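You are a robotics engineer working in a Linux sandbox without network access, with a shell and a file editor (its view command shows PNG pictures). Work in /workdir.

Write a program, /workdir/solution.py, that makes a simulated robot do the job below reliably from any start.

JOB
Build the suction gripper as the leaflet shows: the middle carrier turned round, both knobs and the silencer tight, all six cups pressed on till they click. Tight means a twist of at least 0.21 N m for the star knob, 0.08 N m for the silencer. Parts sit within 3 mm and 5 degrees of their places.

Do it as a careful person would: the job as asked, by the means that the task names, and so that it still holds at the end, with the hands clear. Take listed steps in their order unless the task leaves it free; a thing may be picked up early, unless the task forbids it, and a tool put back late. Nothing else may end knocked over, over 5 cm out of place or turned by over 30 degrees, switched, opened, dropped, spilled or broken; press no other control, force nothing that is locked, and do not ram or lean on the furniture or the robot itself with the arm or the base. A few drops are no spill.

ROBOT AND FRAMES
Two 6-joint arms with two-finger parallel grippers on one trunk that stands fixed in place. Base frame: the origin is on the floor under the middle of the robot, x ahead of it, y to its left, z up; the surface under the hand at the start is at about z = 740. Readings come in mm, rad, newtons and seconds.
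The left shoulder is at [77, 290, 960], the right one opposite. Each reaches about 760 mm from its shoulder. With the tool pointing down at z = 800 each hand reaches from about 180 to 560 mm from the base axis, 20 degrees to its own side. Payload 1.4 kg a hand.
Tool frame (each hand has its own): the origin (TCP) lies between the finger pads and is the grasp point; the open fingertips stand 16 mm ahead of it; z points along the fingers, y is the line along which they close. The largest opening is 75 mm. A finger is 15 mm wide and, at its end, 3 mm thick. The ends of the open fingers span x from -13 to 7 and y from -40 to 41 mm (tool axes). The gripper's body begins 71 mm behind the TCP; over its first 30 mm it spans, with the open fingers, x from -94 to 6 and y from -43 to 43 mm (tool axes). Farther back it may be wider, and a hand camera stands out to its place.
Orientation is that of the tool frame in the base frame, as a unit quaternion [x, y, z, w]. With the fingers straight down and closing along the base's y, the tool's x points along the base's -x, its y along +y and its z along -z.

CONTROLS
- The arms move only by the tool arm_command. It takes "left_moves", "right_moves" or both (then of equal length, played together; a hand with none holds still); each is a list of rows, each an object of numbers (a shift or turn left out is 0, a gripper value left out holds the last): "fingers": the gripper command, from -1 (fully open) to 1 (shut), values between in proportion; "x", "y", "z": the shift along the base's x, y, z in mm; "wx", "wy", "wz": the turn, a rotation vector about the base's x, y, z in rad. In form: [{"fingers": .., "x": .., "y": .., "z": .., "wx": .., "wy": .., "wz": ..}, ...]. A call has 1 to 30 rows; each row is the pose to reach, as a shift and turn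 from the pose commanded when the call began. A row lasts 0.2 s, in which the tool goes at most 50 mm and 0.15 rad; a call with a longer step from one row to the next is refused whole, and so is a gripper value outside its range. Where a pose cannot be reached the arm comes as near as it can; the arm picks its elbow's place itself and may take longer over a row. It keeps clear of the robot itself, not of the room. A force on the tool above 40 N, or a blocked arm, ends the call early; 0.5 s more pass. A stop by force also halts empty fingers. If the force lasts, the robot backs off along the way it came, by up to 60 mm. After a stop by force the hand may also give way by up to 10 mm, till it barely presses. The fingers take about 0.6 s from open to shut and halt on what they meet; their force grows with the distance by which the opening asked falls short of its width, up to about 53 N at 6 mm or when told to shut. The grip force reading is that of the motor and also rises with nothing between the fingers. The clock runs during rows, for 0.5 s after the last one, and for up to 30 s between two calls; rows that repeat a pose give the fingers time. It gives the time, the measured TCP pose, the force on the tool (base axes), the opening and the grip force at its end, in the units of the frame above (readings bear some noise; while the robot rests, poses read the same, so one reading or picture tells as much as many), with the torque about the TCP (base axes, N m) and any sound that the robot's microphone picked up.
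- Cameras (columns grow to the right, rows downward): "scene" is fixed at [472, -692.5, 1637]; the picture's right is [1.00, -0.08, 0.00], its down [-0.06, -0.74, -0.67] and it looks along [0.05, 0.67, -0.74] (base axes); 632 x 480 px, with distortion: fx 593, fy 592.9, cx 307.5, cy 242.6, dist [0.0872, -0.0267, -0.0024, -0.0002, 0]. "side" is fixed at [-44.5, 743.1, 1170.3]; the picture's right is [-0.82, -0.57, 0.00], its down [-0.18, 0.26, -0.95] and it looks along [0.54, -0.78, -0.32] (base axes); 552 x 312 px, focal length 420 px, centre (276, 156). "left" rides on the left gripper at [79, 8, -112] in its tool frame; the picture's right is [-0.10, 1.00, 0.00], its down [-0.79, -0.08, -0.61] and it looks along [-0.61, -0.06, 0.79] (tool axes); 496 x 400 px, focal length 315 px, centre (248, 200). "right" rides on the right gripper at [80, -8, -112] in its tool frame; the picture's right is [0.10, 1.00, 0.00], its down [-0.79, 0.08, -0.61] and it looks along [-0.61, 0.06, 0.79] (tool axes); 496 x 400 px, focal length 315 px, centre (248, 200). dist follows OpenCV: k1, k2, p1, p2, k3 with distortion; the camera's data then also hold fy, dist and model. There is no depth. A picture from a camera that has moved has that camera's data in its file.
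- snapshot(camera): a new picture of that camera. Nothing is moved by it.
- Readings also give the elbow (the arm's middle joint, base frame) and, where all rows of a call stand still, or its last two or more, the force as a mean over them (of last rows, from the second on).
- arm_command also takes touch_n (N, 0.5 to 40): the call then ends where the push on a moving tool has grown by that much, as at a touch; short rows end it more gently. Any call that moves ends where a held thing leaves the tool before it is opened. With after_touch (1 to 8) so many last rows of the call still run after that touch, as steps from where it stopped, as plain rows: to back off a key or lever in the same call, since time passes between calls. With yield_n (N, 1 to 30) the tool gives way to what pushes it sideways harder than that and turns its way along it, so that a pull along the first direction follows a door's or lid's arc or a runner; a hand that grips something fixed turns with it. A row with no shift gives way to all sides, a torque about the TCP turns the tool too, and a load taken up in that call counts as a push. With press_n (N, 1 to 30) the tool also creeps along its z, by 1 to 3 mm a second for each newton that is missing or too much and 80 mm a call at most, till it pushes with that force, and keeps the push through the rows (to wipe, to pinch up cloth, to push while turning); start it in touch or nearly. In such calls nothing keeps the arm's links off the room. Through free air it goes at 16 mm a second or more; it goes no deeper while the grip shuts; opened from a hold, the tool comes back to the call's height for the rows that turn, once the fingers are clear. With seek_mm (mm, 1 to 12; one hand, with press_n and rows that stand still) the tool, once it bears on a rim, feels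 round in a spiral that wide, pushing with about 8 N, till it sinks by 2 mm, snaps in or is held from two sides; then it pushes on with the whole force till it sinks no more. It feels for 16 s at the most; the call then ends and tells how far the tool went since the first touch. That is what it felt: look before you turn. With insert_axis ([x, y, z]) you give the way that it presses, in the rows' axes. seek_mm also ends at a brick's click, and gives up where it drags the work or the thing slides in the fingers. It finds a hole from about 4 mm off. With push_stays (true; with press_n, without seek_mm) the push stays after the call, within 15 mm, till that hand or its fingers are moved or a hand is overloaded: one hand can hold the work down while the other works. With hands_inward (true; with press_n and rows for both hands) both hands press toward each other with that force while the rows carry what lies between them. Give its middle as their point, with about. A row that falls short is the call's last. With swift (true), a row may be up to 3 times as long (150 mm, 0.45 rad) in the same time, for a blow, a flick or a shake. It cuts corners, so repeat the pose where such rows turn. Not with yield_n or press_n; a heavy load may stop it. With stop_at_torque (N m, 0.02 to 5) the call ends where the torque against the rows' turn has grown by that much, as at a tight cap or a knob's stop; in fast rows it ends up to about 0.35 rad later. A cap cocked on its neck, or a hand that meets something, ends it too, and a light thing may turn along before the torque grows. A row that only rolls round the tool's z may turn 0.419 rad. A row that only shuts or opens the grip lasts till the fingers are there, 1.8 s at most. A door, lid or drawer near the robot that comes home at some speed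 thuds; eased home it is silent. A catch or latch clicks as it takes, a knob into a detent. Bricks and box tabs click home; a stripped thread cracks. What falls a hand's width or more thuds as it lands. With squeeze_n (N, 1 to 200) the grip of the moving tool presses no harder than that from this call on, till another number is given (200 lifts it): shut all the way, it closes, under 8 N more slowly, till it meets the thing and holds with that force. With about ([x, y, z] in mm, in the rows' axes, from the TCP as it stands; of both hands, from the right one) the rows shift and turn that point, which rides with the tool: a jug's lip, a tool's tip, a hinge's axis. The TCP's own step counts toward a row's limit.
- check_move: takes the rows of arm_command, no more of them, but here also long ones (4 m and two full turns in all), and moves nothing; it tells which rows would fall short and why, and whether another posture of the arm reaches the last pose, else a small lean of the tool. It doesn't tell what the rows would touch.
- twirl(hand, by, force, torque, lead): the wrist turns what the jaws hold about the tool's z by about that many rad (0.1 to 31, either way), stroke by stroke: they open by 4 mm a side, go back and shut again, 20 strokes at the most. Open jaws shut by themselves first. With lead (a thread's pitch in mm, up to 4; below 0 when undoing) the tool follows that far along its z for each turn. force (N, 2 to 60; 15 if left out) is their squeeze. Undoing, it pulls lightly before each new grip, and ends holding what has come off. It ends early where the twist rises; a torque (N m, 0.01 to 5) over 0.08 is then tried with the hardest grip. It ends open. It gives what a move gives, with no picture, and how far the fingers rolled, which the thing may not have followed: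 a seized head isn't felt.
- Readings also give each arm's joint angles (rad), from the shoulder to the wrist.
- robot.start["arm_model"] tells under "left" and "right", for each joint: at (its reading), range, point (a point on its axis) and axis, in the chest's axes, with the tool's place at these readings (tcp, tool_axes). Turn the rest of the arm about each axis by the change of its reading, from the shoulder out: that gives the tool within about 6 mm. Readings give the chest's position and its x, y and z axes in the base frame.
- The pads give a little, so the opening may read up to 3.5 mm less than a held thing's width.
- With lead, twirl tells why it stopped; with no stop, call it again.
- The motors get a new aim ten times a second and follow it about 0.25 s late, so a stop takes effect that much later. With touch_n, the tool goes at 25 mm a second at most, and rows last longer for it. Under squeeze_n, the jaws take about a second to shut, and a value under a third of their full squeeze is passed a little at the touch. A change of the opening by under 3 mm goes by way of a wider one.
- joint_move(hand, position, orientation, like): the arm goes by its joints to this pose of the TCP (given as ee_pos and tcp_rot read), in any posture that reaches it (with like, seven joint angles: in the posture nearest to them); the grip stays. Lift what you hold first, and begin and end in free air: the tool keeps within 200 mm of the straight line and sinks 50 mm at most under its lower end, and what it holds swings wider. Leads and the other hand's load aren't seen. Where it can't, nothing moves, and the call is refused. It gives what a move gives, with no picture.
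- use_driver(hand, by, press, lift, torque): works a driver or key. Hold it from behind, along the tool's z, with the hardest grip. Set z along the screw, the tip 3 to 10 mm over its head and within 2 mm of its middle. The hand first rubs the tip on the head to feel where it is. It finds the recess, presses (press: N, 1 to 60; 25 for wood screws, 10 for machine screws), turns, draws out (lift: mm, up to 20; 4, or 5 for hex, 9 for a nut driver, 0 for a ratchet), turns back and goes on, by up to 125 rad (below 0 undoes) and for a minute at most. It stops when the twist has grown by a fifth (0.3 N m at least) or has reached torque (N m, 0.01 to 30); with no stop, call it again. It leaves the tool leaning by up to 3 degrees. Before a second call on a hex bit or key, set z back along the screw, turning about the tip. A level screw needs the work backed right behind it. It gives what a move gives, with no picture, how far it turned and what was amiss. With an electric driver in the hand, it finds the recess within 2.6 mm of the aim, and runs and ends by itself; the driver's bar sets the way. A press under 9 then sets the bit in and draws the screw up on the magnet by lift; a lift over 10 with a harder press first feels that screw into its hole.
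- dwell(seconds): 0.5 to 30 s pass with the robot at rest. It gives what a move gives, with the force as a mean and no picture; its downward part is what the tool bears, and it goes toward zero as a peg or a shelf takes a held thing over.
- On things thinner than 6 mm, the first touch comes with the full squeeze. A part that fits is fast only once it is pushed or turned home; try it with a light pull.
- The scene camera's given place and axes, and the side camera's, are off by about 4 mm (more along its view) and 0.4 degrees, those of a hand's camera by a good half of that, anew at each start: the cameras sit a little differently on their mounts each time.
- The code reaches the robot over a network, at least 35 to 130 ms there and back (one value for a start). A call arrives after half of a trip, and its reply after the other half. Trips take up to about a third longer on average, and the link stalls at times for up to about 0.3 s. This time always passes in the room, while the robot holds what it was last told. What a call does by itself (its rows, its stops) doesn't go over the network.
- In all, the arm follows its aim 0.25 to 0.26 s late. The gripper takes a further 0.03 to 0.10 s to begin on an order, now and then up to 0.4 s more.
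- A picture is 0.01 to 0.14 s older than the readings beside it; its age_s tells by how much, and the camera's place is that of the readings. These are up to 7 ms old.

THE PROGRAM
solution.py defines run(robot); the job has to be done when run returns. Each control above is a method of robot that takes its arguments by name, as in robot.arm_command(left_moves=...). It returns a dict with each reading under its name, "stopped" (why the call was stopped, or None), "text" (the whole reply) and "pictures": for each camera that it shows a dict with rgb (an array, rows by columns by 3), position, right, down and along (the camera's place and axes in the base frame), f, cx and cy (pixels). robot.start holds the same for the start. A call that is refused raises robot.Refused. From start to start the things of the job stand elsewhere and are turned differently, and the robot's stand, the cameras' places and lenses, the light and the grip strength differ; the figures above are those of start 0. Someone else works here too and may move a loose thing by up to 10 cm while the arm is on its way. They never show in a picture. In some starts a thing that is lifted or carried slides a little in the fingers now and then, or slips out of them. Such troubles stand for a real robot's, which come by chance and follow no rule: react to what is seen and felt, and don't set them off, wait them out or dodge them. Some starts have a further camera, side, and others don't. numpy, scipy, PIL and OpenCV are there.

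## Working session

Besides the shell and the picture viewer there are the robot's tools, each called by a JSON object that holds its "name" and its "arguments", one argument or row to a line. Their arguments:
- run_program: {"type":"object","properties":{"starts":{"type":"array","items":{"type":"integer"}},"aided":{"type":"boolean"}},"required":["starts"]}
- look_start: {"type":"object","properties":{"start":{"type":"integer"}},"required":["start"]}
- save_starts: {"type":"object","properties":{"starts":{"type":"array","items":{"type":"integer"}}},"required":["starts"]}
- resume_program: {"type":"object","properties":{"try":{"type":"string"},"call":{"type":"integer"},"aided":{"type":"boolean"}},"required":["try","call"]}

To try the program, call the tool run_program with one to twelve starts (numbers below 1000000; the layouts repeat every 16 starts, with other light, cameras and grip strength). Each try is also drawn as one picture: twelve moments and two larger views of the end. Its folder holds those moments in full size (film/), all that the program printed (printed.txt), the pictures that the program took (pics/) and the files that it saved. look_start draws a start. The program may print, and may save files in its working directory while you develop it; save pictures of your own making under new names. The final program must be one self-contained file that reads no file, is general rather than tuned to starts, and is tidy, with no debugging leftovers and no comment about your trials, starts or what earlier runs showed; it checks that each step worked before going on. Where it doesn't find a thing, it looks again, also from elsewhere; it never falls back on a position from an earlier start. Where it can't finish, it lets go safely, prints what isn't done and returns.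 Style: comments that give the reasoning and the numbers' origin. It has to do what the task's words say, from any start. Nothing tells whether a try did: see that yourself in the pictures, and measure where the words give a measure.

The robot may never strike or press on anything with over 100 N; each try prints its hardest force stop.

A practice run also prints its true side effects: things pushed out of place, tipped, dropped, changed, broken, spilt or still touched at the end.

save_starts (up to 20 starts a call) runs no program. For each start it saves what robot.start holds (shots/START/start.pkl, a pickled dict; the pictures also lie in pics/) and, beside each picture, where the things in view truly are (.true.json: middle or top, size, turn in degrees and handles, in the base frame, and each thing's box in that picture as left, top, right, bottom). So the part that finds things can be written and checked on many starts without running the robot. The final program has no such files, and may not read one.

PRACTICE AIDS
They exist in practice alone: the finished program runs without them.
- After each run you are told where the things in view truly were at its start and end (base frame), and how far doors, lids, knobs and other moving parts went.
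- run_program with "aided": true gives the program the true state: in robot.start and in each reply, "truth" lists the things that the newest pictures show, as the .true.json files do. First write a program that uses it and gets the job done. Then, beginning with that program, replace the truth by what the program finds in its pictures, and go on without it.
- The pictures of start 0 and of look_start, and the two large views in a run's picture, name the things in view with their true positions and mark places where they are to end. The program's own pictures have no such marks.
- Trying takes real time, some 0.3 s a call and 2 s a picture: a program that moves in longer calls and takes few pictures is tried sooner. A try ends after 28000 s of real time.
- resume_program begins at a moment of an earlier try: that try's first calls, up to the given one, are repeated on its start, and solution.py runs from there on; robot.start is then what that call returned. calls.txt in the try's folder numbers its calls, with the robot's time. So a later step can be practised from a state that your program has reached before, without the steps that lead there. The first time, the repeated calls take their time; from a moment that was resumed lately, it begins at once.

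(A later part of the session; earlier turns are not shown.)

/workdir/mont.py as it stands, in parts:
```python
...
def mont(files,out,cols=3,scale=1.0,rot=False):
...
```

View /workdir/v/a.png

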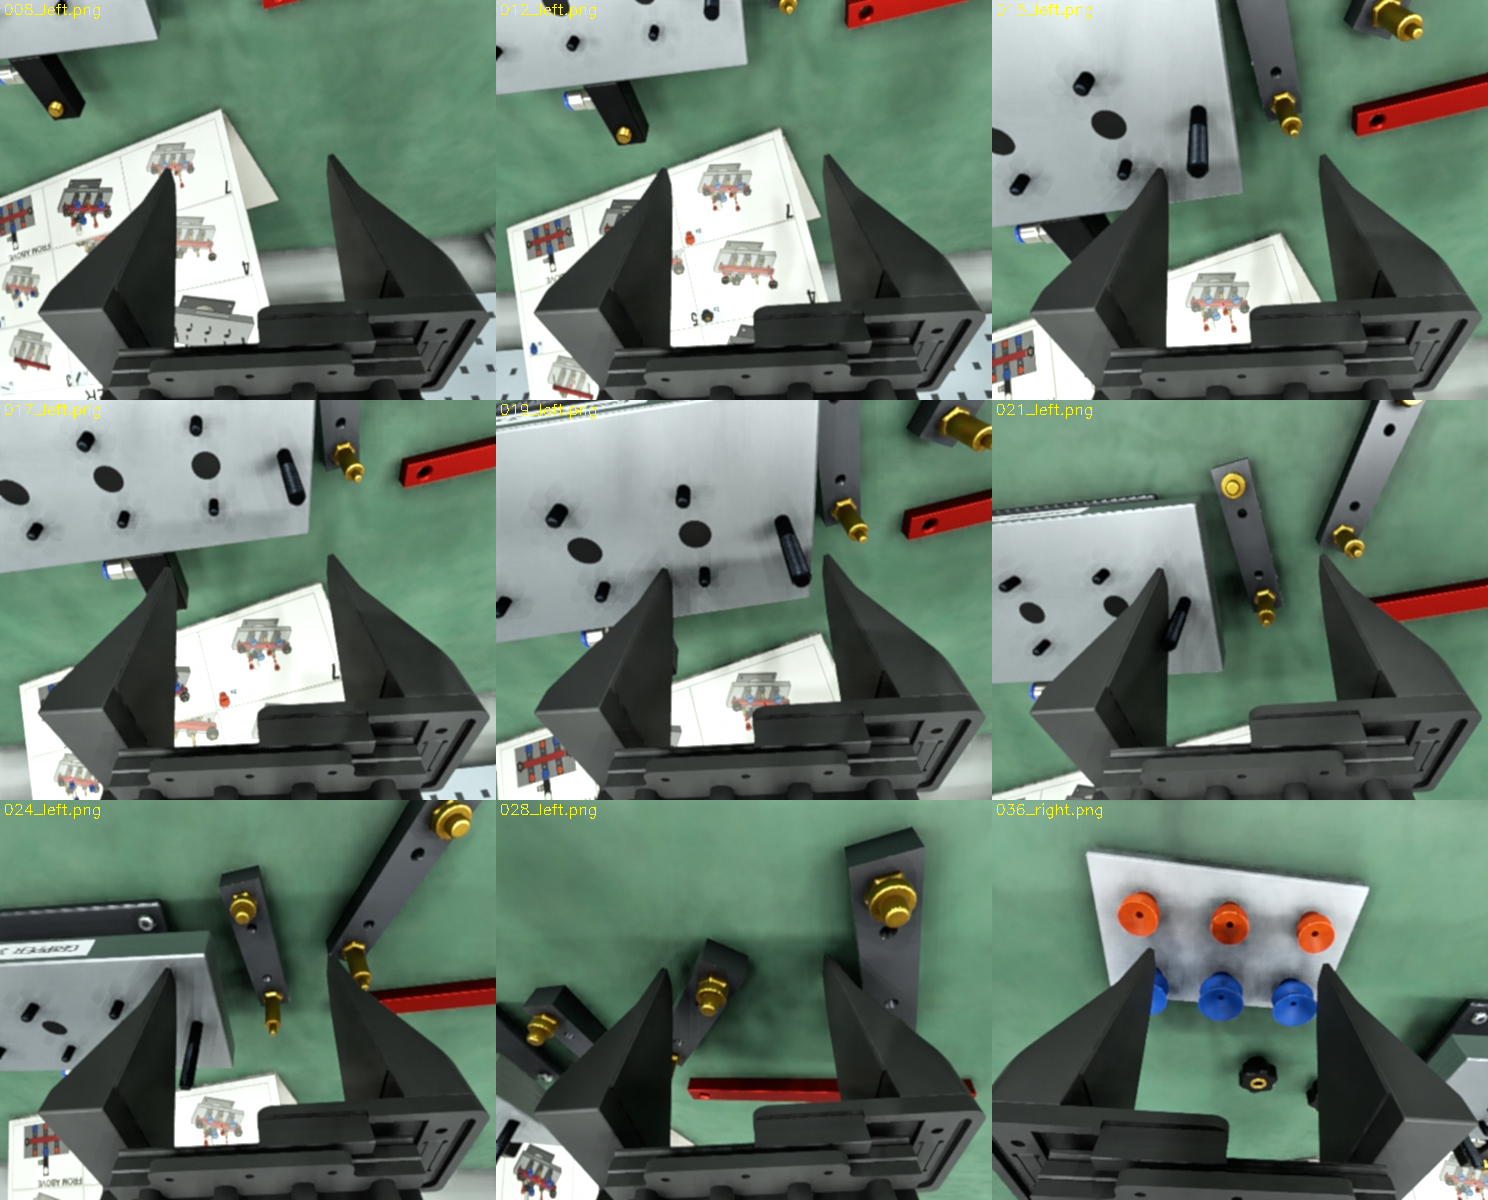

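```bash
cd /workdir; cat > kin.py <<'EOF'
import numpy as np,pickle
from scipy.spatial.transform import Rotation as Rot
def rod(a,t):
    K=np.array([[0,-a[2],a[1]],[a[2],0,-a[0]],[-a[1],a[0],0]])
    return np.eye(3)+np.sin(t)*K+(1-np.cos(t))*K@K
class Kin:
    def __init__(s,start,name):
        m=start['arm_model'][name];idx=[0,1,3,4,5,6];s.idx=idx
        s.q0=np.array(m['at'])[idx];s.rng=np.array(m['range'])[idx]
        s.pt=np.array(m['point'])[idx]+start['chest position'];s.ax=np.array(m['axis'])[idx];s.ax/=np.linalg.norm(s.ax,axis=1)[:,None]
        s.tcp=np.array(m['tcp'])+start['chest position'];s.R0=Rot.from_matrix(np.array(m['tool_axes']).T).as_matrix()
    def fk(s,q,full=False):
        R=np.eye(3);t=np.zeros(3);P=[];A=[]
        for i in range(6):
            P.append(R@s.pt[i]+t);A.append(R@s.ax[i])
            Ri=rod(s.ax[i],q[i]-s.q0[i]);t=t+R@(s.pt[i]-Ri@s.pt[i]);R=R@Ri
        p=R@s.tcp+t;R=R@s.R0
        if full:
            P=np.array(P);A=np.array(A)
            return p,R,np.vstack([np.cross(A,p-P).T,A.T]),P
        return p,R
    def ik(s,p,R,q=None,it=40,lim=True):
        q=(s.q0 if q is None else q).copy()
        W=np.array([1,1,1,200,200,200.])
        for _ in range(it):
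            pp,RR,J,_p=s.fk(q,True)
            e=np.r_[p-pp,Rot.from_matrix(R@RR.T).as_rotvec()]*W
            if np.linalg.norm(e)<0.02: break
            J=J*W[:,None]
            dq=np.linalg.solve(J.T@J+25*np.eye(6),J.T@e)
            dq*=min(1,0.4/np.abs(dq).max())
            q=q+dq
            if lim:q=np.clip(q,s.rng[:,0],s.rng[:,1])
        return q,np.linalg.norm(e)
EOF
python3 -c "
from kin import *
np.set_printoptions(precision=3,suppress=True,linewidth=200)
s=pickle.load(open('shots/0/start.pkl','rb'))
LOG=pickle.load(open('runs/002_start0/log.pkl','rb'))
for n in ('left','right'):
  K=Kin(s,n)
  for o in LOG:
    if n+'_ee_pos' in o:
        q=np.array(o[n+'_joint angles'])[K.idx];p,R=K.fk(q)
        print(n,q,p-o[n+'_ee_pos'],np.degrees((Rot.from_matrix(R)*Rot.from_quat(o[n+'_tcp_rot']).inv()).as_rotvec()))
K=Kin(s,'left')
p,R,J,P=K.fk(np.array([0,0,np.pi/2,np.pi/2,np.pi/2,0]),True);print(p,R,P,J[3:].T)
print(LOG[0].keys()); print(LOG[1]['text'],LOG[1]['taken'])
"
```

```text
left [-0.089  0.164  1.749  1.218  1.571 -0.084] [-0.103  0.549 -0.288] [ 0.068 -0.032  0.06 ]
left [-0.089  0.164  1.749  1.218  1.571 -0.084] [-0.003  0.449 -0.188] [ 0.068 -0.032  0.06 ]
left [0.22  0.972 0.374 1.346 1.623 0.206] [-0.284 -0.106 -0.511] [ 0.086 -0.034  0.023]
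left [0.22  0.888 0.965 1.059 1.625 0.208] [ 0.502 -0.018  0.462] [-0.    -0.071  0.019]
left [0.358 1.054 0.356 1.293 1.662 0.339] [-0.181 -0.455 -0.128] [ 0.054 -0.048  0.094]
left [0.36  1.009 0.885 1.026 1.662 0.342] [ 0.012 -0.688 -0.037] [-0.049 -0.152  0.008]
left [0.431 1.183 0.316 1.293 1.681 0.414] [-0.036 -0.024  0.538] [-0.108 -0.083  0.127]
left [0.435 1.072 0.805 1.068 1.679 0.414] [-0.452 -0.066 -0.997] [-0.032  0.055 -0.015]
left [0.283 1.11  0.761 1.325 1.48  0.278] [-0.293 -0.131  0.083] [-0.007 -0.04  -0.027]
left [0.332 0.623 1.747 0.585 1.552 0.344] [ 0.108 -0.145  0.425] [-0.091 -0.091  0.125]
left [0.34  0.494 1.923 0.291 1.56  0.384] [ 0.273 -0.372 -0.045] [-0.102 -0.035 -0.096]
left [0.009 0.518 2.087 0.241 1.424 0.049] [ 0.09  -0.152  0.33 ] [-0.078  0.039 -0.02 ]
left [0.017 0.478 2.197 0.091 1.447 0.051] [ 0.062  0.458 -0.004] [ 0.102 -0.027  0.038]
left [ 0.026 -0.059  2.358  0.543  1.438  0.052] [ 0.086 -0.427  0.212] [-0.039  0.079 -0.018]
left [ 0.026 -0.059  2.36   0.541  1.438  0.052] [-0.151 -0.42  -0.233] [-0.039  0.079 -0.018]
left [ 0.026 -0.059  2.36   0.543  1.438  0.052] [-0.632 -0.308 -0.29 ] [-0.036  0.193 -0.018]
left [ 0.026 -0.059  2.36   0.543  1.438  0.052] [-0.632 -0.308 -0.29 ] [-0.036  0.193 -0.018]
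left [ 0.026 -0.059  2.36   0.543  1.438  0.052] [-0.532 -0.308 -0.29 ] [-0.036  0.193 -0.018]
right [-0.658  0.079  1.67   1.386  1.588 -0.648] [-0.19  -0.334  0.148] [ 0.019 -0.047 -0.006]
right [-0.098  0.141  1.77   1.218  1.573 -0.101] [ 0.389 -0.46   0.156] [-0.081 -0.248 -0.176]
right [-0.098  0.141  1.772  1.22   1.571 -0.101] [-0.488 -0.129 -0.09 ] [ 0.054 -0.031 -0.061]
right [-0.098  0.141  1.772  1.218  1.571 -0.101] [ 0.092 -0.277 -0.073] [ 0.044 -0.145 -0.175]
right [-0.098  0.143  1.772  1.218  1.571 -0.101] [ 0.081 -0.275 -0.467] [ 0.055 -0.031 -0.175]
right [-0.096  0.143  1.772  1.218  1.571 -0.101] [ 0.242  0.155 -0.467] [ 0.055 -0.031 -0.061]
right [-0.098  0.143  1.772  1.218  1.571 -0.101] [ 0.181 -0.275 -0.367] [ 0.055 -0.031 -0.175]
right [-0.096  0.143  1.772  1.218  1.571 -0.101] [ 0.342  0.055 -0.267] [ 0.055 -0.031 -0.061]
right [-0.096  0.143  1.773  1.218  1.571 -0.101] [-0.124 -0.02  -0.176] [ 0.06   0.026 -0.061]
right [-0.096  0.143  1.773  1.218  1.571 -0.101] [-0.024 -0.02  -0.176] [-0.054  0.026 -0.061]
right [-0.096  0.143  1.773  1.218  1.571 -0.101] [-0.024 -0.12  -0.076] [-0.054  0.026 -0.061]
right [-0.099  0.143  1.773  1.218  1.571 -0.101] [ 0.085 -0.014 -0.076] [ 0.06   0.026 -0.118]
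right [-0.098  0.143  1.773  1.218  1.571 -0.101] [ 0.015 -0.149 -0.076] [ 0.06   0.026 -0.061]
right [-0.098  0.143  1.773  1.218  1.571 -0.101] [ 0.015 -0.149 -0.076] [ 0.06   0.026 -0.061]
right [0.213 0.511 1.679 0.951 1.566 0.204] [ 0.172 -0.157  0.042] [-0.068 -0.091 -0.061]
right [0.213 0.597 1.751 0.777 1.566 0.206] [-0.507 -0.797 -0.17 ] [ 0.008  0.044 -0.058]
right [0.234 1.124 0.763 1.229 1.564 0.227] [-0.117 -0.354  0.17 ] [ 0.027 -0.078 -0.056]
right [0.19  1.375 0.295 1.491 1.566 0.187] [-0.294 -0.214  0.547] [-0.053 -0.002  0.052]
[ 280.873  299.898 1043.594] [[-1. -0.  0.]
 [-0.  1.  0.]
 [-0.  0. -1.]] [[  59.8    299.9    919.   ]
 [  79.781  299.816  959.9  ]
 [  79.773  299.831 1223.901]
 [ 324.776  299.822 1283.896]
 [ 364.341  299.891 1209.918]
 [ 324.787  299.851 1174.646]] [[ 0.  0. -1.]
 [ 0.  1.  0.]
 [ 0.  1.  0.]
 [ 0.  1.  0.]
 [ 1.  0.  0.]
 [-0. -0.  1.]]
dict_keys(['stopped', 'text', 'clock', 'left_ee_pos', 'left_tcp_rot', 'left_ft_force', 'left_ft_torque', 'left_gripper_width', 'left_finger_force', 'left_joint angles', 'left_elbow', 'right_ee_pos', 'right_tcp_rot', 'right_ft_force', 'right_ft_torque', 'right_gripper_width', 'right_finger_force', 'right_joint angles', 'right_elbow', "left joints allow a turn about the tool's z of", 'chest position', 'chest axes', 'truth', 'pictures'])
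taken 
```

```bash
cd /workdir; python3 -c "
from kin import *
np.set_printoptions(precision=2,suppress=True,linewidth=200)
s=pickle.load(open('shots/0/start.pkl','rb'))
K=Kin(s,'left')
DOWN=np.diag([-1.,1,-1])
def pose(yaw,lean): return rod([0,1,0],-np.radians(lean))@rod([0,0,1],np.radians(yaw))@DOWN
for yaw in (0,45,90,115):
  print('roll',yaw)
  for z in (750,780,800,820,840,860,880,920):
    out=[]
    for lean in (0,5,10,15,20,25,30,40,50,60):
        lo,hi=350,800;q=np.array([0,.8,1.2,1,1.57,0])
        for i in range(9):
            r=(lo+hi)/2
            qq,e=K.ik(np.array([60+r,300,z]),pose(yaw,lean),q)
            if e<.1 and qq[2]>0.15: lo=r
            else: hi=r
        out.append(int(lo))
    print(z,out)
"
```

```text
roll 0
750 [490, 511, 532, 554, 575, 596, 617, 656, 691, 719]
780 [487, 509, 530, 551, 573, 594, 615, 655, 691, 721]
800 [485, 506, 527, 548, 570, 591, 612, 654, 691, 721]
820 [481, 502, 523, 545, 567, 588, 610, 651, 689, 721]
840 [477, 497, 518, 540, 562, 583, 605, 647, 687, 720]
860 [471, 492, 513, 535, 557, 579, 601, 644, 683, 718]
880 [462, 486, 507, 529, 551, 573, 595, 639, 680, 715]
920 [440, 467, 491, 513, 536, 558, 581, 626, 669, 707]
roll 45
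750 [502, 524, 545, 566, 587, 607, 627, 665, 698, 723]
780 [500, 521, 542, 563, 584, 605, 625, 664, 698, 726]
800 [497, 517, 538, 560, 582, 603, 624, 663, 698, 727]
820 [494, 514, 535, 557, 578, 600, 621, 661, 697, 727]
840 [488, 509, 531, 553, 574, 596, 617, 658, 695, 727]
860 [482, 504, 525, 547, 569, 591, 612, 654, 692, 725]
880 [474, 498, 519, 541, 563, 585, 607, 650, 689, 722]
920 [451, 480, 504, 526, 548, 571, 594, 638, 680, 716]
roll 90
750 [532, 553, 575, 595, 615, 635, 654, 687, 714, 734]
780 [530, 551, 572, 593, 613, 633, 653, 688, 717, 738]
800 [527, 548, 569, 590, 611, 632, 651, 687, 718, 740]
820 [524, 545, 566, 588, 609, 629, 649, 686, 718, 741]
840 [519, 540, 561, 583, 604, 625, 646, 683, 716, 741]
860 [512, 535, 557, 578, 600, 621, 642, 681, 714, 741]
880 [504, 529, 551, 573, 595, 616, 638, 677, 712, 740]
920 [481, 511, 536, 559, 581, 604, 625, 668, 705, 735]
roll 115
750 [552, 573, 593, 613, 633, 652, 669, 701, 725, 741]
780 [549, 570, 591, 611, 632, 651, 669, 703, 728, 746]
800 [546, 567, 589, 610, 630, 650, 669, 702, 729, 749]
820 [542, 564, 585, 606, 627, 647, 667, 701, 730, 750]
840 [538, 560, 581, 603, 624, 644, 664, 700, 729, 751]
860 [531, 554, 576, 598, 619, 640, 661, 698, 728, 751]
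880 [524, 548, 570, 592, 614, 635, 656, 694, 727, 750]
920 [501, 531, 556, 579, 601, 623, 645, 685, 720, 747]
```

```bash
cd /workdir; cat > base0.py <<'EOF'
import numpy as np, pickle, time
from scipy.spatial.transform import Rotation as Rot
np.set_printoptions(precision=3,suppress=True,linewidth=200)
def rod(a,t):
    K=np.array([[0,-a[2],a[1]],[a[2],0,-a[0]],[-a[1],a[0],0]])
    return np.eye(3)+np.sin(t)*K+(1-np.cos(t))*K@K
def rv(R): return Rot.from_matrix(R).as_rotvec()
def mat(w): return Rot.from_rotvec(w).as_matrix()
DOWN=np.diag([-1.,1,-1])
def pose(az=0,lean=0,roll=0): return rod([0,0,1],np.radians(az))@rod([0,1,0],-np.radians(lean))@rod([0,0,1],np.radians(roll))@DOWN
class Kin:
    def __init__(s,start,name):
        m=start['arm_model'][name];idx=[0,1,3,4,5,6];s.idx=idx
        s.q0=np.array(m['at'])[idx];s.rng=np.array(m['range'])[idx]
        s.pt=np.array(m['point'])[idx]+start['chest position'];s.ax=np.array(m['axis'])[idx];s.ax/=np.linalg.norm(s.ax,axis=1)[:,None]
        s.tcp=np.array(m['tcp'])+start['chest position'];s.R0=Rot.from_matrix(np.array(m['tool_axes']).T).as_matrix()
    def fk(s,q,full=False):
        R=np.eye(3);t=np.zeros(3);P=[];A=[]
        for i in range(6):
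            P.append(R@s.pt[i]+t);A.append(R@s.ax[i])
            Ri=rod(s.ax[i],q[i]-s.q0[i]);t=t+R@(s.pt[i]-Ri@s.pt[i]);R=R@Ri
        p=R@s.tcp+t;R=R@s.R0
        if full:
            P=np.array(P);A=np.array(A)
            return p,R,np.vstack([np.cross(A,p-P).T,A.T]),P
        return p,R
    def ik(s,p,R,q=None,it=40,lim=True):
        q=(s.q0 if q is None else q).copy()
        W=np.array([1,1,1,200,200,200.])
        for _ in range(it):
            pp,RR,J,_p=s.fk(q,True)
            e=np.r_[p-pp,rv(R@RR.T)]*W
            if np.linalg.norm(e)<0.02: break
            J=J*W[:,None]
            dq=np.linalg.solve(J.T@J+25*np.eye(6),J.T@e)
            dq*=min(1,0.4/np.abs(dq).max())
            q=q+dq
            if lim:q=np.clip(q,s.rng[:,0],s.rng[:,1])
        return q,np.linalg.norm(e)
LOG=[]
class H:
    def __init__(s,robot,name):
        s.r=robot;s.n=name;s.last=robot.start;s.K=Kin(robot.start,name)
        s.p,s.R=s.meas();s.q=s.K.q0.copy()
    def meas(s): return np.array(s.last[s.n+'_ee_pos']),Rot.from_quat(s.last[s.n+'_tcp_rot']).as_matrix()
    def send(s,qs,fingers=None,**kw):
        rows=[]
        for q in qs:
            p,R=s.K.fk(q)
            row=dict(zip(['x','y','z','wx','wy','wz'],map(float,np.r_[p-s.p,rv(R@s.R.T)])))
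            if fingers is not None: row['fingers']=fingers
            rows.append(row)
        o=s.r.arm_command(**{s.n+'_moves':rows},**kw)
        s.p=p;s.R=R;s.q=q.copy();s.last=o
        if 'measured one' in o['text']:
            s.p,s.R=s.meas();s.q,_=s.K.ik(s.p,s.R,s.q)
        qm,_=s.K.ik(*s.meas(),s.q)
        extra=[l for l in o['text'].split('\n') if not l.startswith(('left_','right_','chest','clock')) and 'allow a turn' not in l]
        print(s.n,'t',o['clock'],'cmd',s.p.round(1),'meas-cmd',(s.meas()[0]-s.p).round(1),'dq',((qm-s.q)*1000).round(1),'F',o[s.n+'_ft_force'],extra)
        LOG.append(dict(kind='move',hand=s.n,qc=s.q.copy(),qm=qm,o=o))
        return o
    def go(s,p,R,fingers=None,hold=1,step=40,**kw):
        q,e=s.K.ik(np.array(p,float),R,np.array([s.q[0],.8,1.2,1,1.57,0]))
        if e>.2 or q[2]<0.15: print('unreachable',p,q,e);return
        return s.goq(q,fingers,hold,step,**kw)
    def goq(s,q,fingers=None,hold=1,step=40,**kw):
        for n in range(1,30):
            qs=[s.q+(q-s.q)*i/n for i in range(n+1)];P=[s.K.fk(a) for a in qs]
            if all(np.linalg.norm(a[0]-b[0])<step and np.linalg.norm(rv(a[1]@b[1].T))<.14 for a,b in zip(P,P[1:])): break
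        return s.send(qs[1:]+[q]*hold,fingers,**kw)
    def snap(s,c=None):
        c=c or s.n
        o=s.r.snapshot(camera=c);LOG.append(dict(kind='snap',hand=s.n,cam=c,pic=o['pictures'][c],o=s.last,truth=o.get('truth'),qc=s.q.copy()))
        return o
EOF
cat > body.py <<'EOF'
def run(robot):
    L=H(robot,'left');R=H(robot,'right')
    t=time.time()
    R.go([300,-400,980],pose(0))
    L.go([330,330,950],pose(0));L.snap('scene')
    for p,o in [([690,130,960],pose(-15,55)),([670,60,930],pose(-18,50)),([650,-20,900],pose(-20,45)),([680,100,890],pose(-15,45)),([700,40,1000],pose(-18,65)),([680,-40,980],pose(-22,62)),
       ([540,60,900],pose(0,20)),([560,30,880],pose(0,25)),([600,30,880],pose(-15,35)),([520,30,900],pose(-30,15)),([520,30,900],pose(-30,15,60)),([520,30,900],pose(-30,15,-60)),
       ([520,30,900],pose(-30,15,100)),([520,30,900],pose(-30,15,-100)),([500,30,940],pose(-30,20,0)),([440,30,860],pose(-10,30,0)),([420,30,830],pose(-10,45,0)),([400,200,900],pose(0,0,0))]:
        if L.go(p,o): L.snap()
    for p,o in [([440,332,830],pose(0,0)),([408,370,830],pose(0,0,90)),([408,350,800],pose(90,30,0)),([408,350,860],pose(0,0)),([560,316,830],pose(0,15)),([560,230,800],pose(0,20)),([400,330,950],pose(0,0))]:
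        if L.go(p,o): L.snap()
    for p,o in [([440,-220,830],pose(0,0)),([400,-220,810],pose(0,30)),([380,-220,800],pose(0,50)),([440,-220,860],pose(0,20)),([550,-184,800],pose(10,15)),([520,-184,790],pose(10,45)),([600,-184,860],pose(10,30)),([680,-294,830],pose(0,35)),([660,-294,810],pose(0,55)),([560,-100,920],pose(20,20)),([580,-20,900],pose(30,30)),([560,-20,900],pose(30,20,60)),([400,-330,950],pose(0,0))]:
        if R.go(p,o): R.snap()
    print('wall',time.time()-t)
    pickle.dump(LOG,open('log.pkl','wb'))
EOF
cat base0.py body.py > solution.py
```

```text
(no output)
```

{"name": "run_program", "arguments": {
  "starts": [0],
  "aided": true
}}

```text
start 0: the program ran to its end; ended at 74 s after 65 calls; force stops 0; side effects: none; picture: runs/003_start0/film.png
truly, at the start (base frame, mm): cup carrier middle [486.0, 157.0, 766.0], turned 10.0 degrees; cup carrier middle [448.0, 229.0, 766.0], turned -22.0 degrees; cup carrier middle [408.0, 332.0, 766.0], turned 17.0 degrees; clamp bar middle [540.0, 316.0, 746.0], turned -83.0 degrees; large suction cup middle [442.0, -176.0, 762.0], turned -92.0 degrees; small suction cup middle [394.0, -174.0, 759.0], turned -92.0 degrees; large suction cup middle [440.0, -221.0, 762.0], turned -92.0 degrees; small suction cup middle [392.0, -219.0, 759.0], turned -92.0 degrees; large suction cup middle [439.0, -266.0, 762.0], turned -92.0 degrees; small suction cup middle [391.0, -264.0, 759.0], turned -92.0 degrees; star knob middle [539.0, -184.0, 751.0], turned -99.0 degrees; star knob middle [568.0, -117.0, 751.0], turned -106.0 degrees; silencer middle [671.0, -294.0, 762.0], turned -81.0 degrees; peg board middle [416.0, -220.0, 748.0], turned -92.0 degrees
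truly, at the end (base frame, mm): cup carrier middle [486.0, 157.0, 766.0], turned 10.0 degrees; cup carrier middle [448.0, 229.0, 766.0], turned -22.0 degrees; cup carrier middle [402.0, 322.0, 766.0], turned 2.0 degrees; clamp bar middle [540.0, 316.0, 746.0], turned -83.0 degrees; large suction cup middle [442.0, -176.0, 762.0], turned -92.0 degrees; small suction cup middle [394.0, -174.0, 759.0], turned -92.0 degrees; large suction cup middle [440.0, -221.0, 762.0], turned -92.0 degrees; small suction cup middle [392.0, -219.0, 759.0], turned -92.0 degrees; large suction cup middle [439.0, -266.0, 762.0], turned -92.0 degrees; small suction cup middle [391.0, -264.0, 759.0], turned -92.0 degrees; star knob middle [539.0, -184.0, 751.0], turned -99.0 degrees; star knob middle [568.0, -117.0, 751.0], turned -106.0 degrees; silencer middle [671.0, -294.0, 762.0], turned -81.0 degrees; peg board middle [416.0, -220.0, 748.0], turned -92.0 degrees
.3 cmd [400. 200. 900.] meas-cmd [3.3 2.  2.5] dq [ -3.3  -1.1 -10.5   2.   10.8   4.7] F [-4.2, 1.0, -2.0] []
left t 41.9 cmd [440. 332. 830.] meas-cmd [-4.7  1.9  6.8] dq [  0.5 -21.9   9.8  16.9  16.4   6.5] F [-8.7, -0.4, 0.4] []
left t 45.2 cmd [408. 370. 830.] meas-cmd [-2.2 -1.2 -3.1] dq [  3.3  18.8 -14.4  19.8   3.5  -8. ] F [4.7, 2.1, 0.1] []
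left t 46.9 cmd [408. 350. 800.] meas-cmd [-1.9  2.5 -0.3] dq [-8.   3.7 -4.8 10.3 -1.5 -7. ] F [4.5, 0.6, -0.2] []
left t 50.1 cmd [408. 350. 860.] meas-cmd [-0.1  0.1  0.2] dq [  2.8  -8.9  11.8 -12.    8.9   8.8] F [-3.2, -1.3, -0.3] []
left t 52.0 cmd [560. 316. 830.] meas-cmd [-0.2  2.6  3.8] dq [ -2.7 -12.9   9.1  -3.5   7.3  -1.6] F [-7.3, 0.1, 0.0] []
left t 53.4 cmd [560. 230. 800.] meas-cmd [ -2.8   0.5 -10.2] dq [ -2.   27.7 -13.1  10.4  -7.   -6.3] F [3.1, -0.8, -1.6] []
left t 55.6 cmd [400. 330. 950.] meas-cmd [ 2.7  0.  -5.6] dq [ 3.2 17.6 -2.4 -9.7  8.4 11.3] F [4.6, 0.3, 1.3] []
right t 58.1 cmd [ 440. -220.  830.] meas-cmd [ 0.9 -1.   0.6] dq [ -5.6   8.5 -15.8  13.8  -9.3 -11.7] F [-5.1, -0.9, 0.2] []
right t 59.8 cmd [ 400. -220.  810.] meas-cmd [ 0.9 -1.  -1.7] dq [ -5.6  12.3 -12.6  10.9  -6.8  -9.3] F [4.0, 0.8, -1.3] []
right t 61.2 cmd [ 380. -220.  800.] meas-cmd [-0.5 -1.6 -3. ] dq [ -9.6   8.2  -7.5  14.3 -12.5  -6. ] F [2.2, 0.6, -3.0] []
right t 63.0 cmd [ 440. -220.  860.] meas-cmd [ 0.6  0.8 -0.8] dq [ 2.9  2.   1.  -5.3  3.8  4.1] F [-4.9, 0.1, -0.7] []
right t 64.6 cmd [ 550. -184.  800.] meas-cmd [-2.2 -1.3  4.7] dq [  0.1 -28.6  35.6 -16.3   7.6   9.8] F [-7.2, -2.8, 0.5] []
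right t 66.3 cmd [ 520. -184.  790.] meas-cmd [-1.3  0.8 -5.6] dq [  0.3  15.9 -12.3  15.7  -4.2   6.6] F [4.5, 0.9, -2.8] []
right t 67.9 cmd [ 600. -184.  860.] meas-cmd [1.2 3.3 2.6] dq [ 8.1 -5.3  3.2 -9.6 12.1 11. ] F [-4.2, -1.4, -0.2] []
right t 69.5 cmd [ 680. -294.  830.] meas-cmd [ 2.5 -1.3  0.7] dq [ -1.7  42.3 -88.9  51.9   2.7   3.8] F [6.2, 0.8, 1.7] []
right t 71.0 cmd [ 660. -294.  810.] meas-cmd [ 1.1 -1.3  8.5] dq [ -1.1 -19.6  19.1 -24.9   3.8  -1. ] F [-4.0, -0.8, 1.2] []
unreachable [560, -100, 920] [0.382 1.203 0.178 1.408 1.582 0.03 ] 1.7380184464012454
unreachable [580, -20, 900] [ 0.492  1.236  0.24   1.139  1.555 -0.028] 0.8232616001064655
unreachable [560, -20, 900] [ 0.581  1.291  0.12   1.379  1.59  -0.994] 5.481587023345219
right t 74.0 cmd [ 400. -330.  950.] meas-cmd [-2.  -1.8 -7.4] dq [ -4.8   9.7  18.1 -11.9   1.3  -2.7] F [-0.3, -0.1, -2.3] []
wall 55.24529433250427
```

```bash
cd /workdir; ls runs; cat runs/003_start0/printed.txt
```

```text
002_start0
003_start0
right t 1.4 cmd [ 300. -400.  980.] meas-cmd [ 0.  -1.8  3.9] dq [ -3.6  -4.6 -11.4   9.    1.7 -11.6] F [0.4, -0.6, 1.4] []
left t 3.4 cmd [330. 330. 950.] meas-cmd [-4.9  1.2 -0.5] dq [-7.5  1.2  4.3 14.8 -2.   0.4] F [4.6, 0.5, 1.7] []
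left t 6.6 cmd [690. 130. 960.] meas-cmd [-6.8  3.9 -1.6] dq [ -1.8 -27.9  44.8   1.2   3.6  -5.3] F [-11.2, 2.5, -3.9] []
left t 7.9 cmd [670.  60. 930.] meas-cmd [ 1.8 -1.1 10.7] dq [ -1.1  -8.2 -14.2   1.8  -8.7  -8.6] F [-13.8, 5.6, -2.4] []
unreachable [650, -20, 900] [0.518 1.208 0.435 0.715 1.69  0.12 ] 18.213692249521724
left t 9.2 cmd [680. 100. 890.] meas-cmd [ 4.4 -2.1 12. ] dq [  1.1  -2.3 -26.6  -0.9  -1.   -6.1] F [-13.5, 3.8, -0.7] []
left t 10.9 cmd [ 700.   40. 1000.] meas-cmd [ -1.1  -0.  -35.1] dq [  0.1  73.2 -58.4  61.2  -2.6  -1.2] F [12.3, -5.0, 2.9] []
unreachable [680, -40, 980] [0.527 1.143 0.435 0.483 1.696 0.067] 11.603999766078378
left t 13.2 cmd [540.  60. 900.] meas-cmd [ 0.9 -0.  -6.3] dq [ -2.9 -10.4  45.9 -35.8  -8.3  -5.7] F [6.4, -2.9, 1.7] []
unreachable [560, 30, 880] [0.521 1.295 0.17  1.288 1.783 0.48 ] 2.026479490613058
left t 14.6 cmd [600.  30. 880.] meas-cmd [-0.2  1.9 -7.3] dq [-0.2 17.1 -9.3  6.9 11.4  9.5] F [12.1, -6.4, 1.8] []
unreachable [520, 30, 900] [0.53  1.119 0.435 1.322 1.572 0.007] 12.312434405836278
left t 16.9 cmd [520.  30. 900.] meas-cmd [-2.3 -0.4 -9.7] dq [  5.    8.1  20.1 -13.4   6.1 -10. ] F [8.8, -4.5, 0.7] []
left t 20.9 cmd [520.  30. 900.] meas-cmd [0.9 0.1 1.5] dq [-3.5 -3.6  0.5 -3.6 -6.6  5.9] F [5.7, -4.0, 1.4] []
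left t 25.8 cmd [520.  30. 900.] meas-cmd [-1.9  0.5 -9.6] dq [  2.1  24.7 -13.2  14.2   4.7  -4.8] F [4.2, -1.9, 0.0] []
left t 31.7 cmd [520.  30. 900.] meas-cmd [-0.4  0.8 -6.6] dq [-1.6 15.6 -5.7  3.5 -2.9  7.5] F [3.3, -3.1, 0.6] []
left t 35.2 cmd [500.  30. 940.] meas-cmd [-0.3  1.   0.6] dq [ 0.3 -9.1 14.7 -7.   3.3 -7. ] F [4.0, -2.9, 0.7] []
left t 36.8 cmd [440.  30. 860.] meas-cmd [ 0.2  1.5 -1.8] dq [ -3.6  11.2 -15.1  19.1  -2.9  -2.4] F [3.5, -3.4, 1.8] []
left t 38.0 cmd [420.  30. 830.] meas-cmd [-2.7  0.8 -6.8] dq [-0.8 16.6 -9.7 20.6 -8.6  6.1] F [4.8, -5.2, -2.5] []
left t 40.3 cmd [400. 200. 900.] meas-cmd [3.3 2.  2.5] dq [ -3.3  -1.1 -10.5   2.   10.8   4.7] F [-4.2, 1.0, -2.0] []
left t 41.9 cmd [440. 332. 830.] meas-cmd [-4.7  1.9  6.8] dq [  0.5 -21.9   9.8  16.9  16.4   6.5] F [-8.7, -0.4, 0.4] []
left t 45.2 cmd [408. 370. 830.] meas-cmd [-2.2 -1.2 -3.1] dq [  3.3  18.8 -14.4  19.8   3.5  -8. ] F [4.7, 2.1, 0.1] []
left t 46.9 cmd [408. 350. 800.] meas-cmd [-1.9  2.5 -0.3] dq [-8.   3.7 -4.8 10.3 -1.5 -7. ] F [4.5, 0.6, -0.2] []
left t 50.1 cmd [408. 350. 860.] meas-cmd [-0.1  0.1  0.2] dq [  2.8  -8.9  11.8 -12.    8.9   8.8] F [-3.2, -1.3, -0.3] []
left t 52.0 cmd [560. 316. 830.] meas-cmd [-0.2  2.6  3.8] dq [ -2.7 -12.9   9.1  -3.5   7.3  -1.6] F [-7.3, 0.1, 0.0] []
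left t 53.4 cmd [560. 230. 800.] meas-cmd [ -2.8   0.5 -10.2] dq [ -2.   27.7 -13.1  10.4  -7.   -6.3] F [3.1, -0.8, -1.6] []
left t 55.6 cmd [400. 330. 950.] meas-cmd [ 2.7  0.  -5.6] dq [ 3.2 17.6 -2.4 -9.7  8.4 11.3] F [4.6, 0.3, 1.3] []
right t 58.1 cmd [ 440. -220.  830.] meas-cmd [ 0.9 -1.   0.6] dq [ -5.6   8.5 -15.8  13.8  -9.3 -11.7] F [-5.1, -0.9, 0.2] []
right t 59.8 cmd [ 400. -220.  810.] meas-cmd [ 0.9 -1.  -1.7] dq [ -5.6  12.3 -12.6  10.9  -6.8  -9.3] F [4.0, 0.8, -1.3] []
right t 61.2 cmd [ 380. -220.  800.] meas-cmd [-0.5 -1.6 -3. ] dq [ -9.6   8.2  -7.5  14.3 -12.5  -6. ] F [2.2, 0.6, -3.0] []
right t 63.0 cmd [ 440. -220.  860.] meas-cmd [ 0.6  0.8 -0.8] dq [ 2.9  2.   1.  -5.3  3.8  4.1] F [-4.9, 0.1, -0.7] []
right t 64.6 cmd [ 550. -184.  800.] meas-cmd [-2.2 -1.3  4.7] dq [  0.1 -28.6  35.6 -16.3   7.6   9.8] F [-7.2, -2.8, 0.5] []
right t 66.3 cmd [ 520. -184.  790.] meas-cmd [-1.3  0.8 -5.6] dq [  0.3  15.9 -12.3  15.7  -4.2   6.6] F [4.5, 0.9, -2.8] []
right t 67.9 cmd [ 600. -184.  860.] meas-cmd [1.2 3.3 2.6] dq [ 8.1 -5.3  3.2 -9.6 12.1 11. ] F [-4.2, -1.4, -0.2] []
right t 69.5 cmd [ 680. -294.  830.] meas-cmd [ 2.5 -1.3  0.7] dq [ -1.7  42.3 -88.9  51.9   2.7   3.8] F [6.2, 0.8, 1.7] []
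right t 71.0 cmd [ 660. -294.  810.] meas-cmd [ 1.1 -1.3  8.5] dq [ -1.1 -19.6  19.1 -24.9   3.8  -1. ] F [-4.0, -0.8, 1.2] []
unreachable [560, -100, 920] [0.382 1.203 0.178 1.408 1.582 0.03 ] 1.7380184464012454
unreachable [580, -20, 900] [ 0.492  1.236  0.24   1.139  1.555 -0.028] 0.8232616001064655
unreachable [560, -20, 900] [ 0.581  1.291  0.12   1.379  1.59  -0.994] 5.481587023345219
right t 74.0 cmd [ 400. -330.  950.] meas-cmd [-2.  -1.8 -7.4] dq [ -4.8   9.7  18.1 -11.9   1.3  -2.7] F [-0.3, -0.1, -2.3] []
wall 55.24529433250427
```

```bash
cd /workdir; ls runs/003_start0/pics/*.png | xargs -n1 basename | tr '\n' ' '; python3 -c "
import glob,mont
f=sorted(glob.glob('runs/003_start0/pics/*.png'))[5:]
mont.mont(f[:4],'v/a.png',2,1.8,True)
mont.mont(f[4:16],'v/b.png',4,1)
mont.mont(f[16:],'v/c.png',4,1)
"
```

```text
000_left.png 000_right.png 000_scene.png 000_side.png 003_scene.png 005_left.png 007_left.png 010_left.png 012_left.png 014_left.png 017_left.png 019_left.png 022_left.png 024_left.png 027_left.png 029_left.png 032_left.png 034_left.png 036_left.png 039_left.png 041_left.png 043_left.png 046_left.png 048_left.png 050_left.png 053_left.png 055_right.png 057_right.png 060_right.png 062_right.png 064_right.png 066_right.png 069_right.png 071_right.png 073_right.png 076_right.png 
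```

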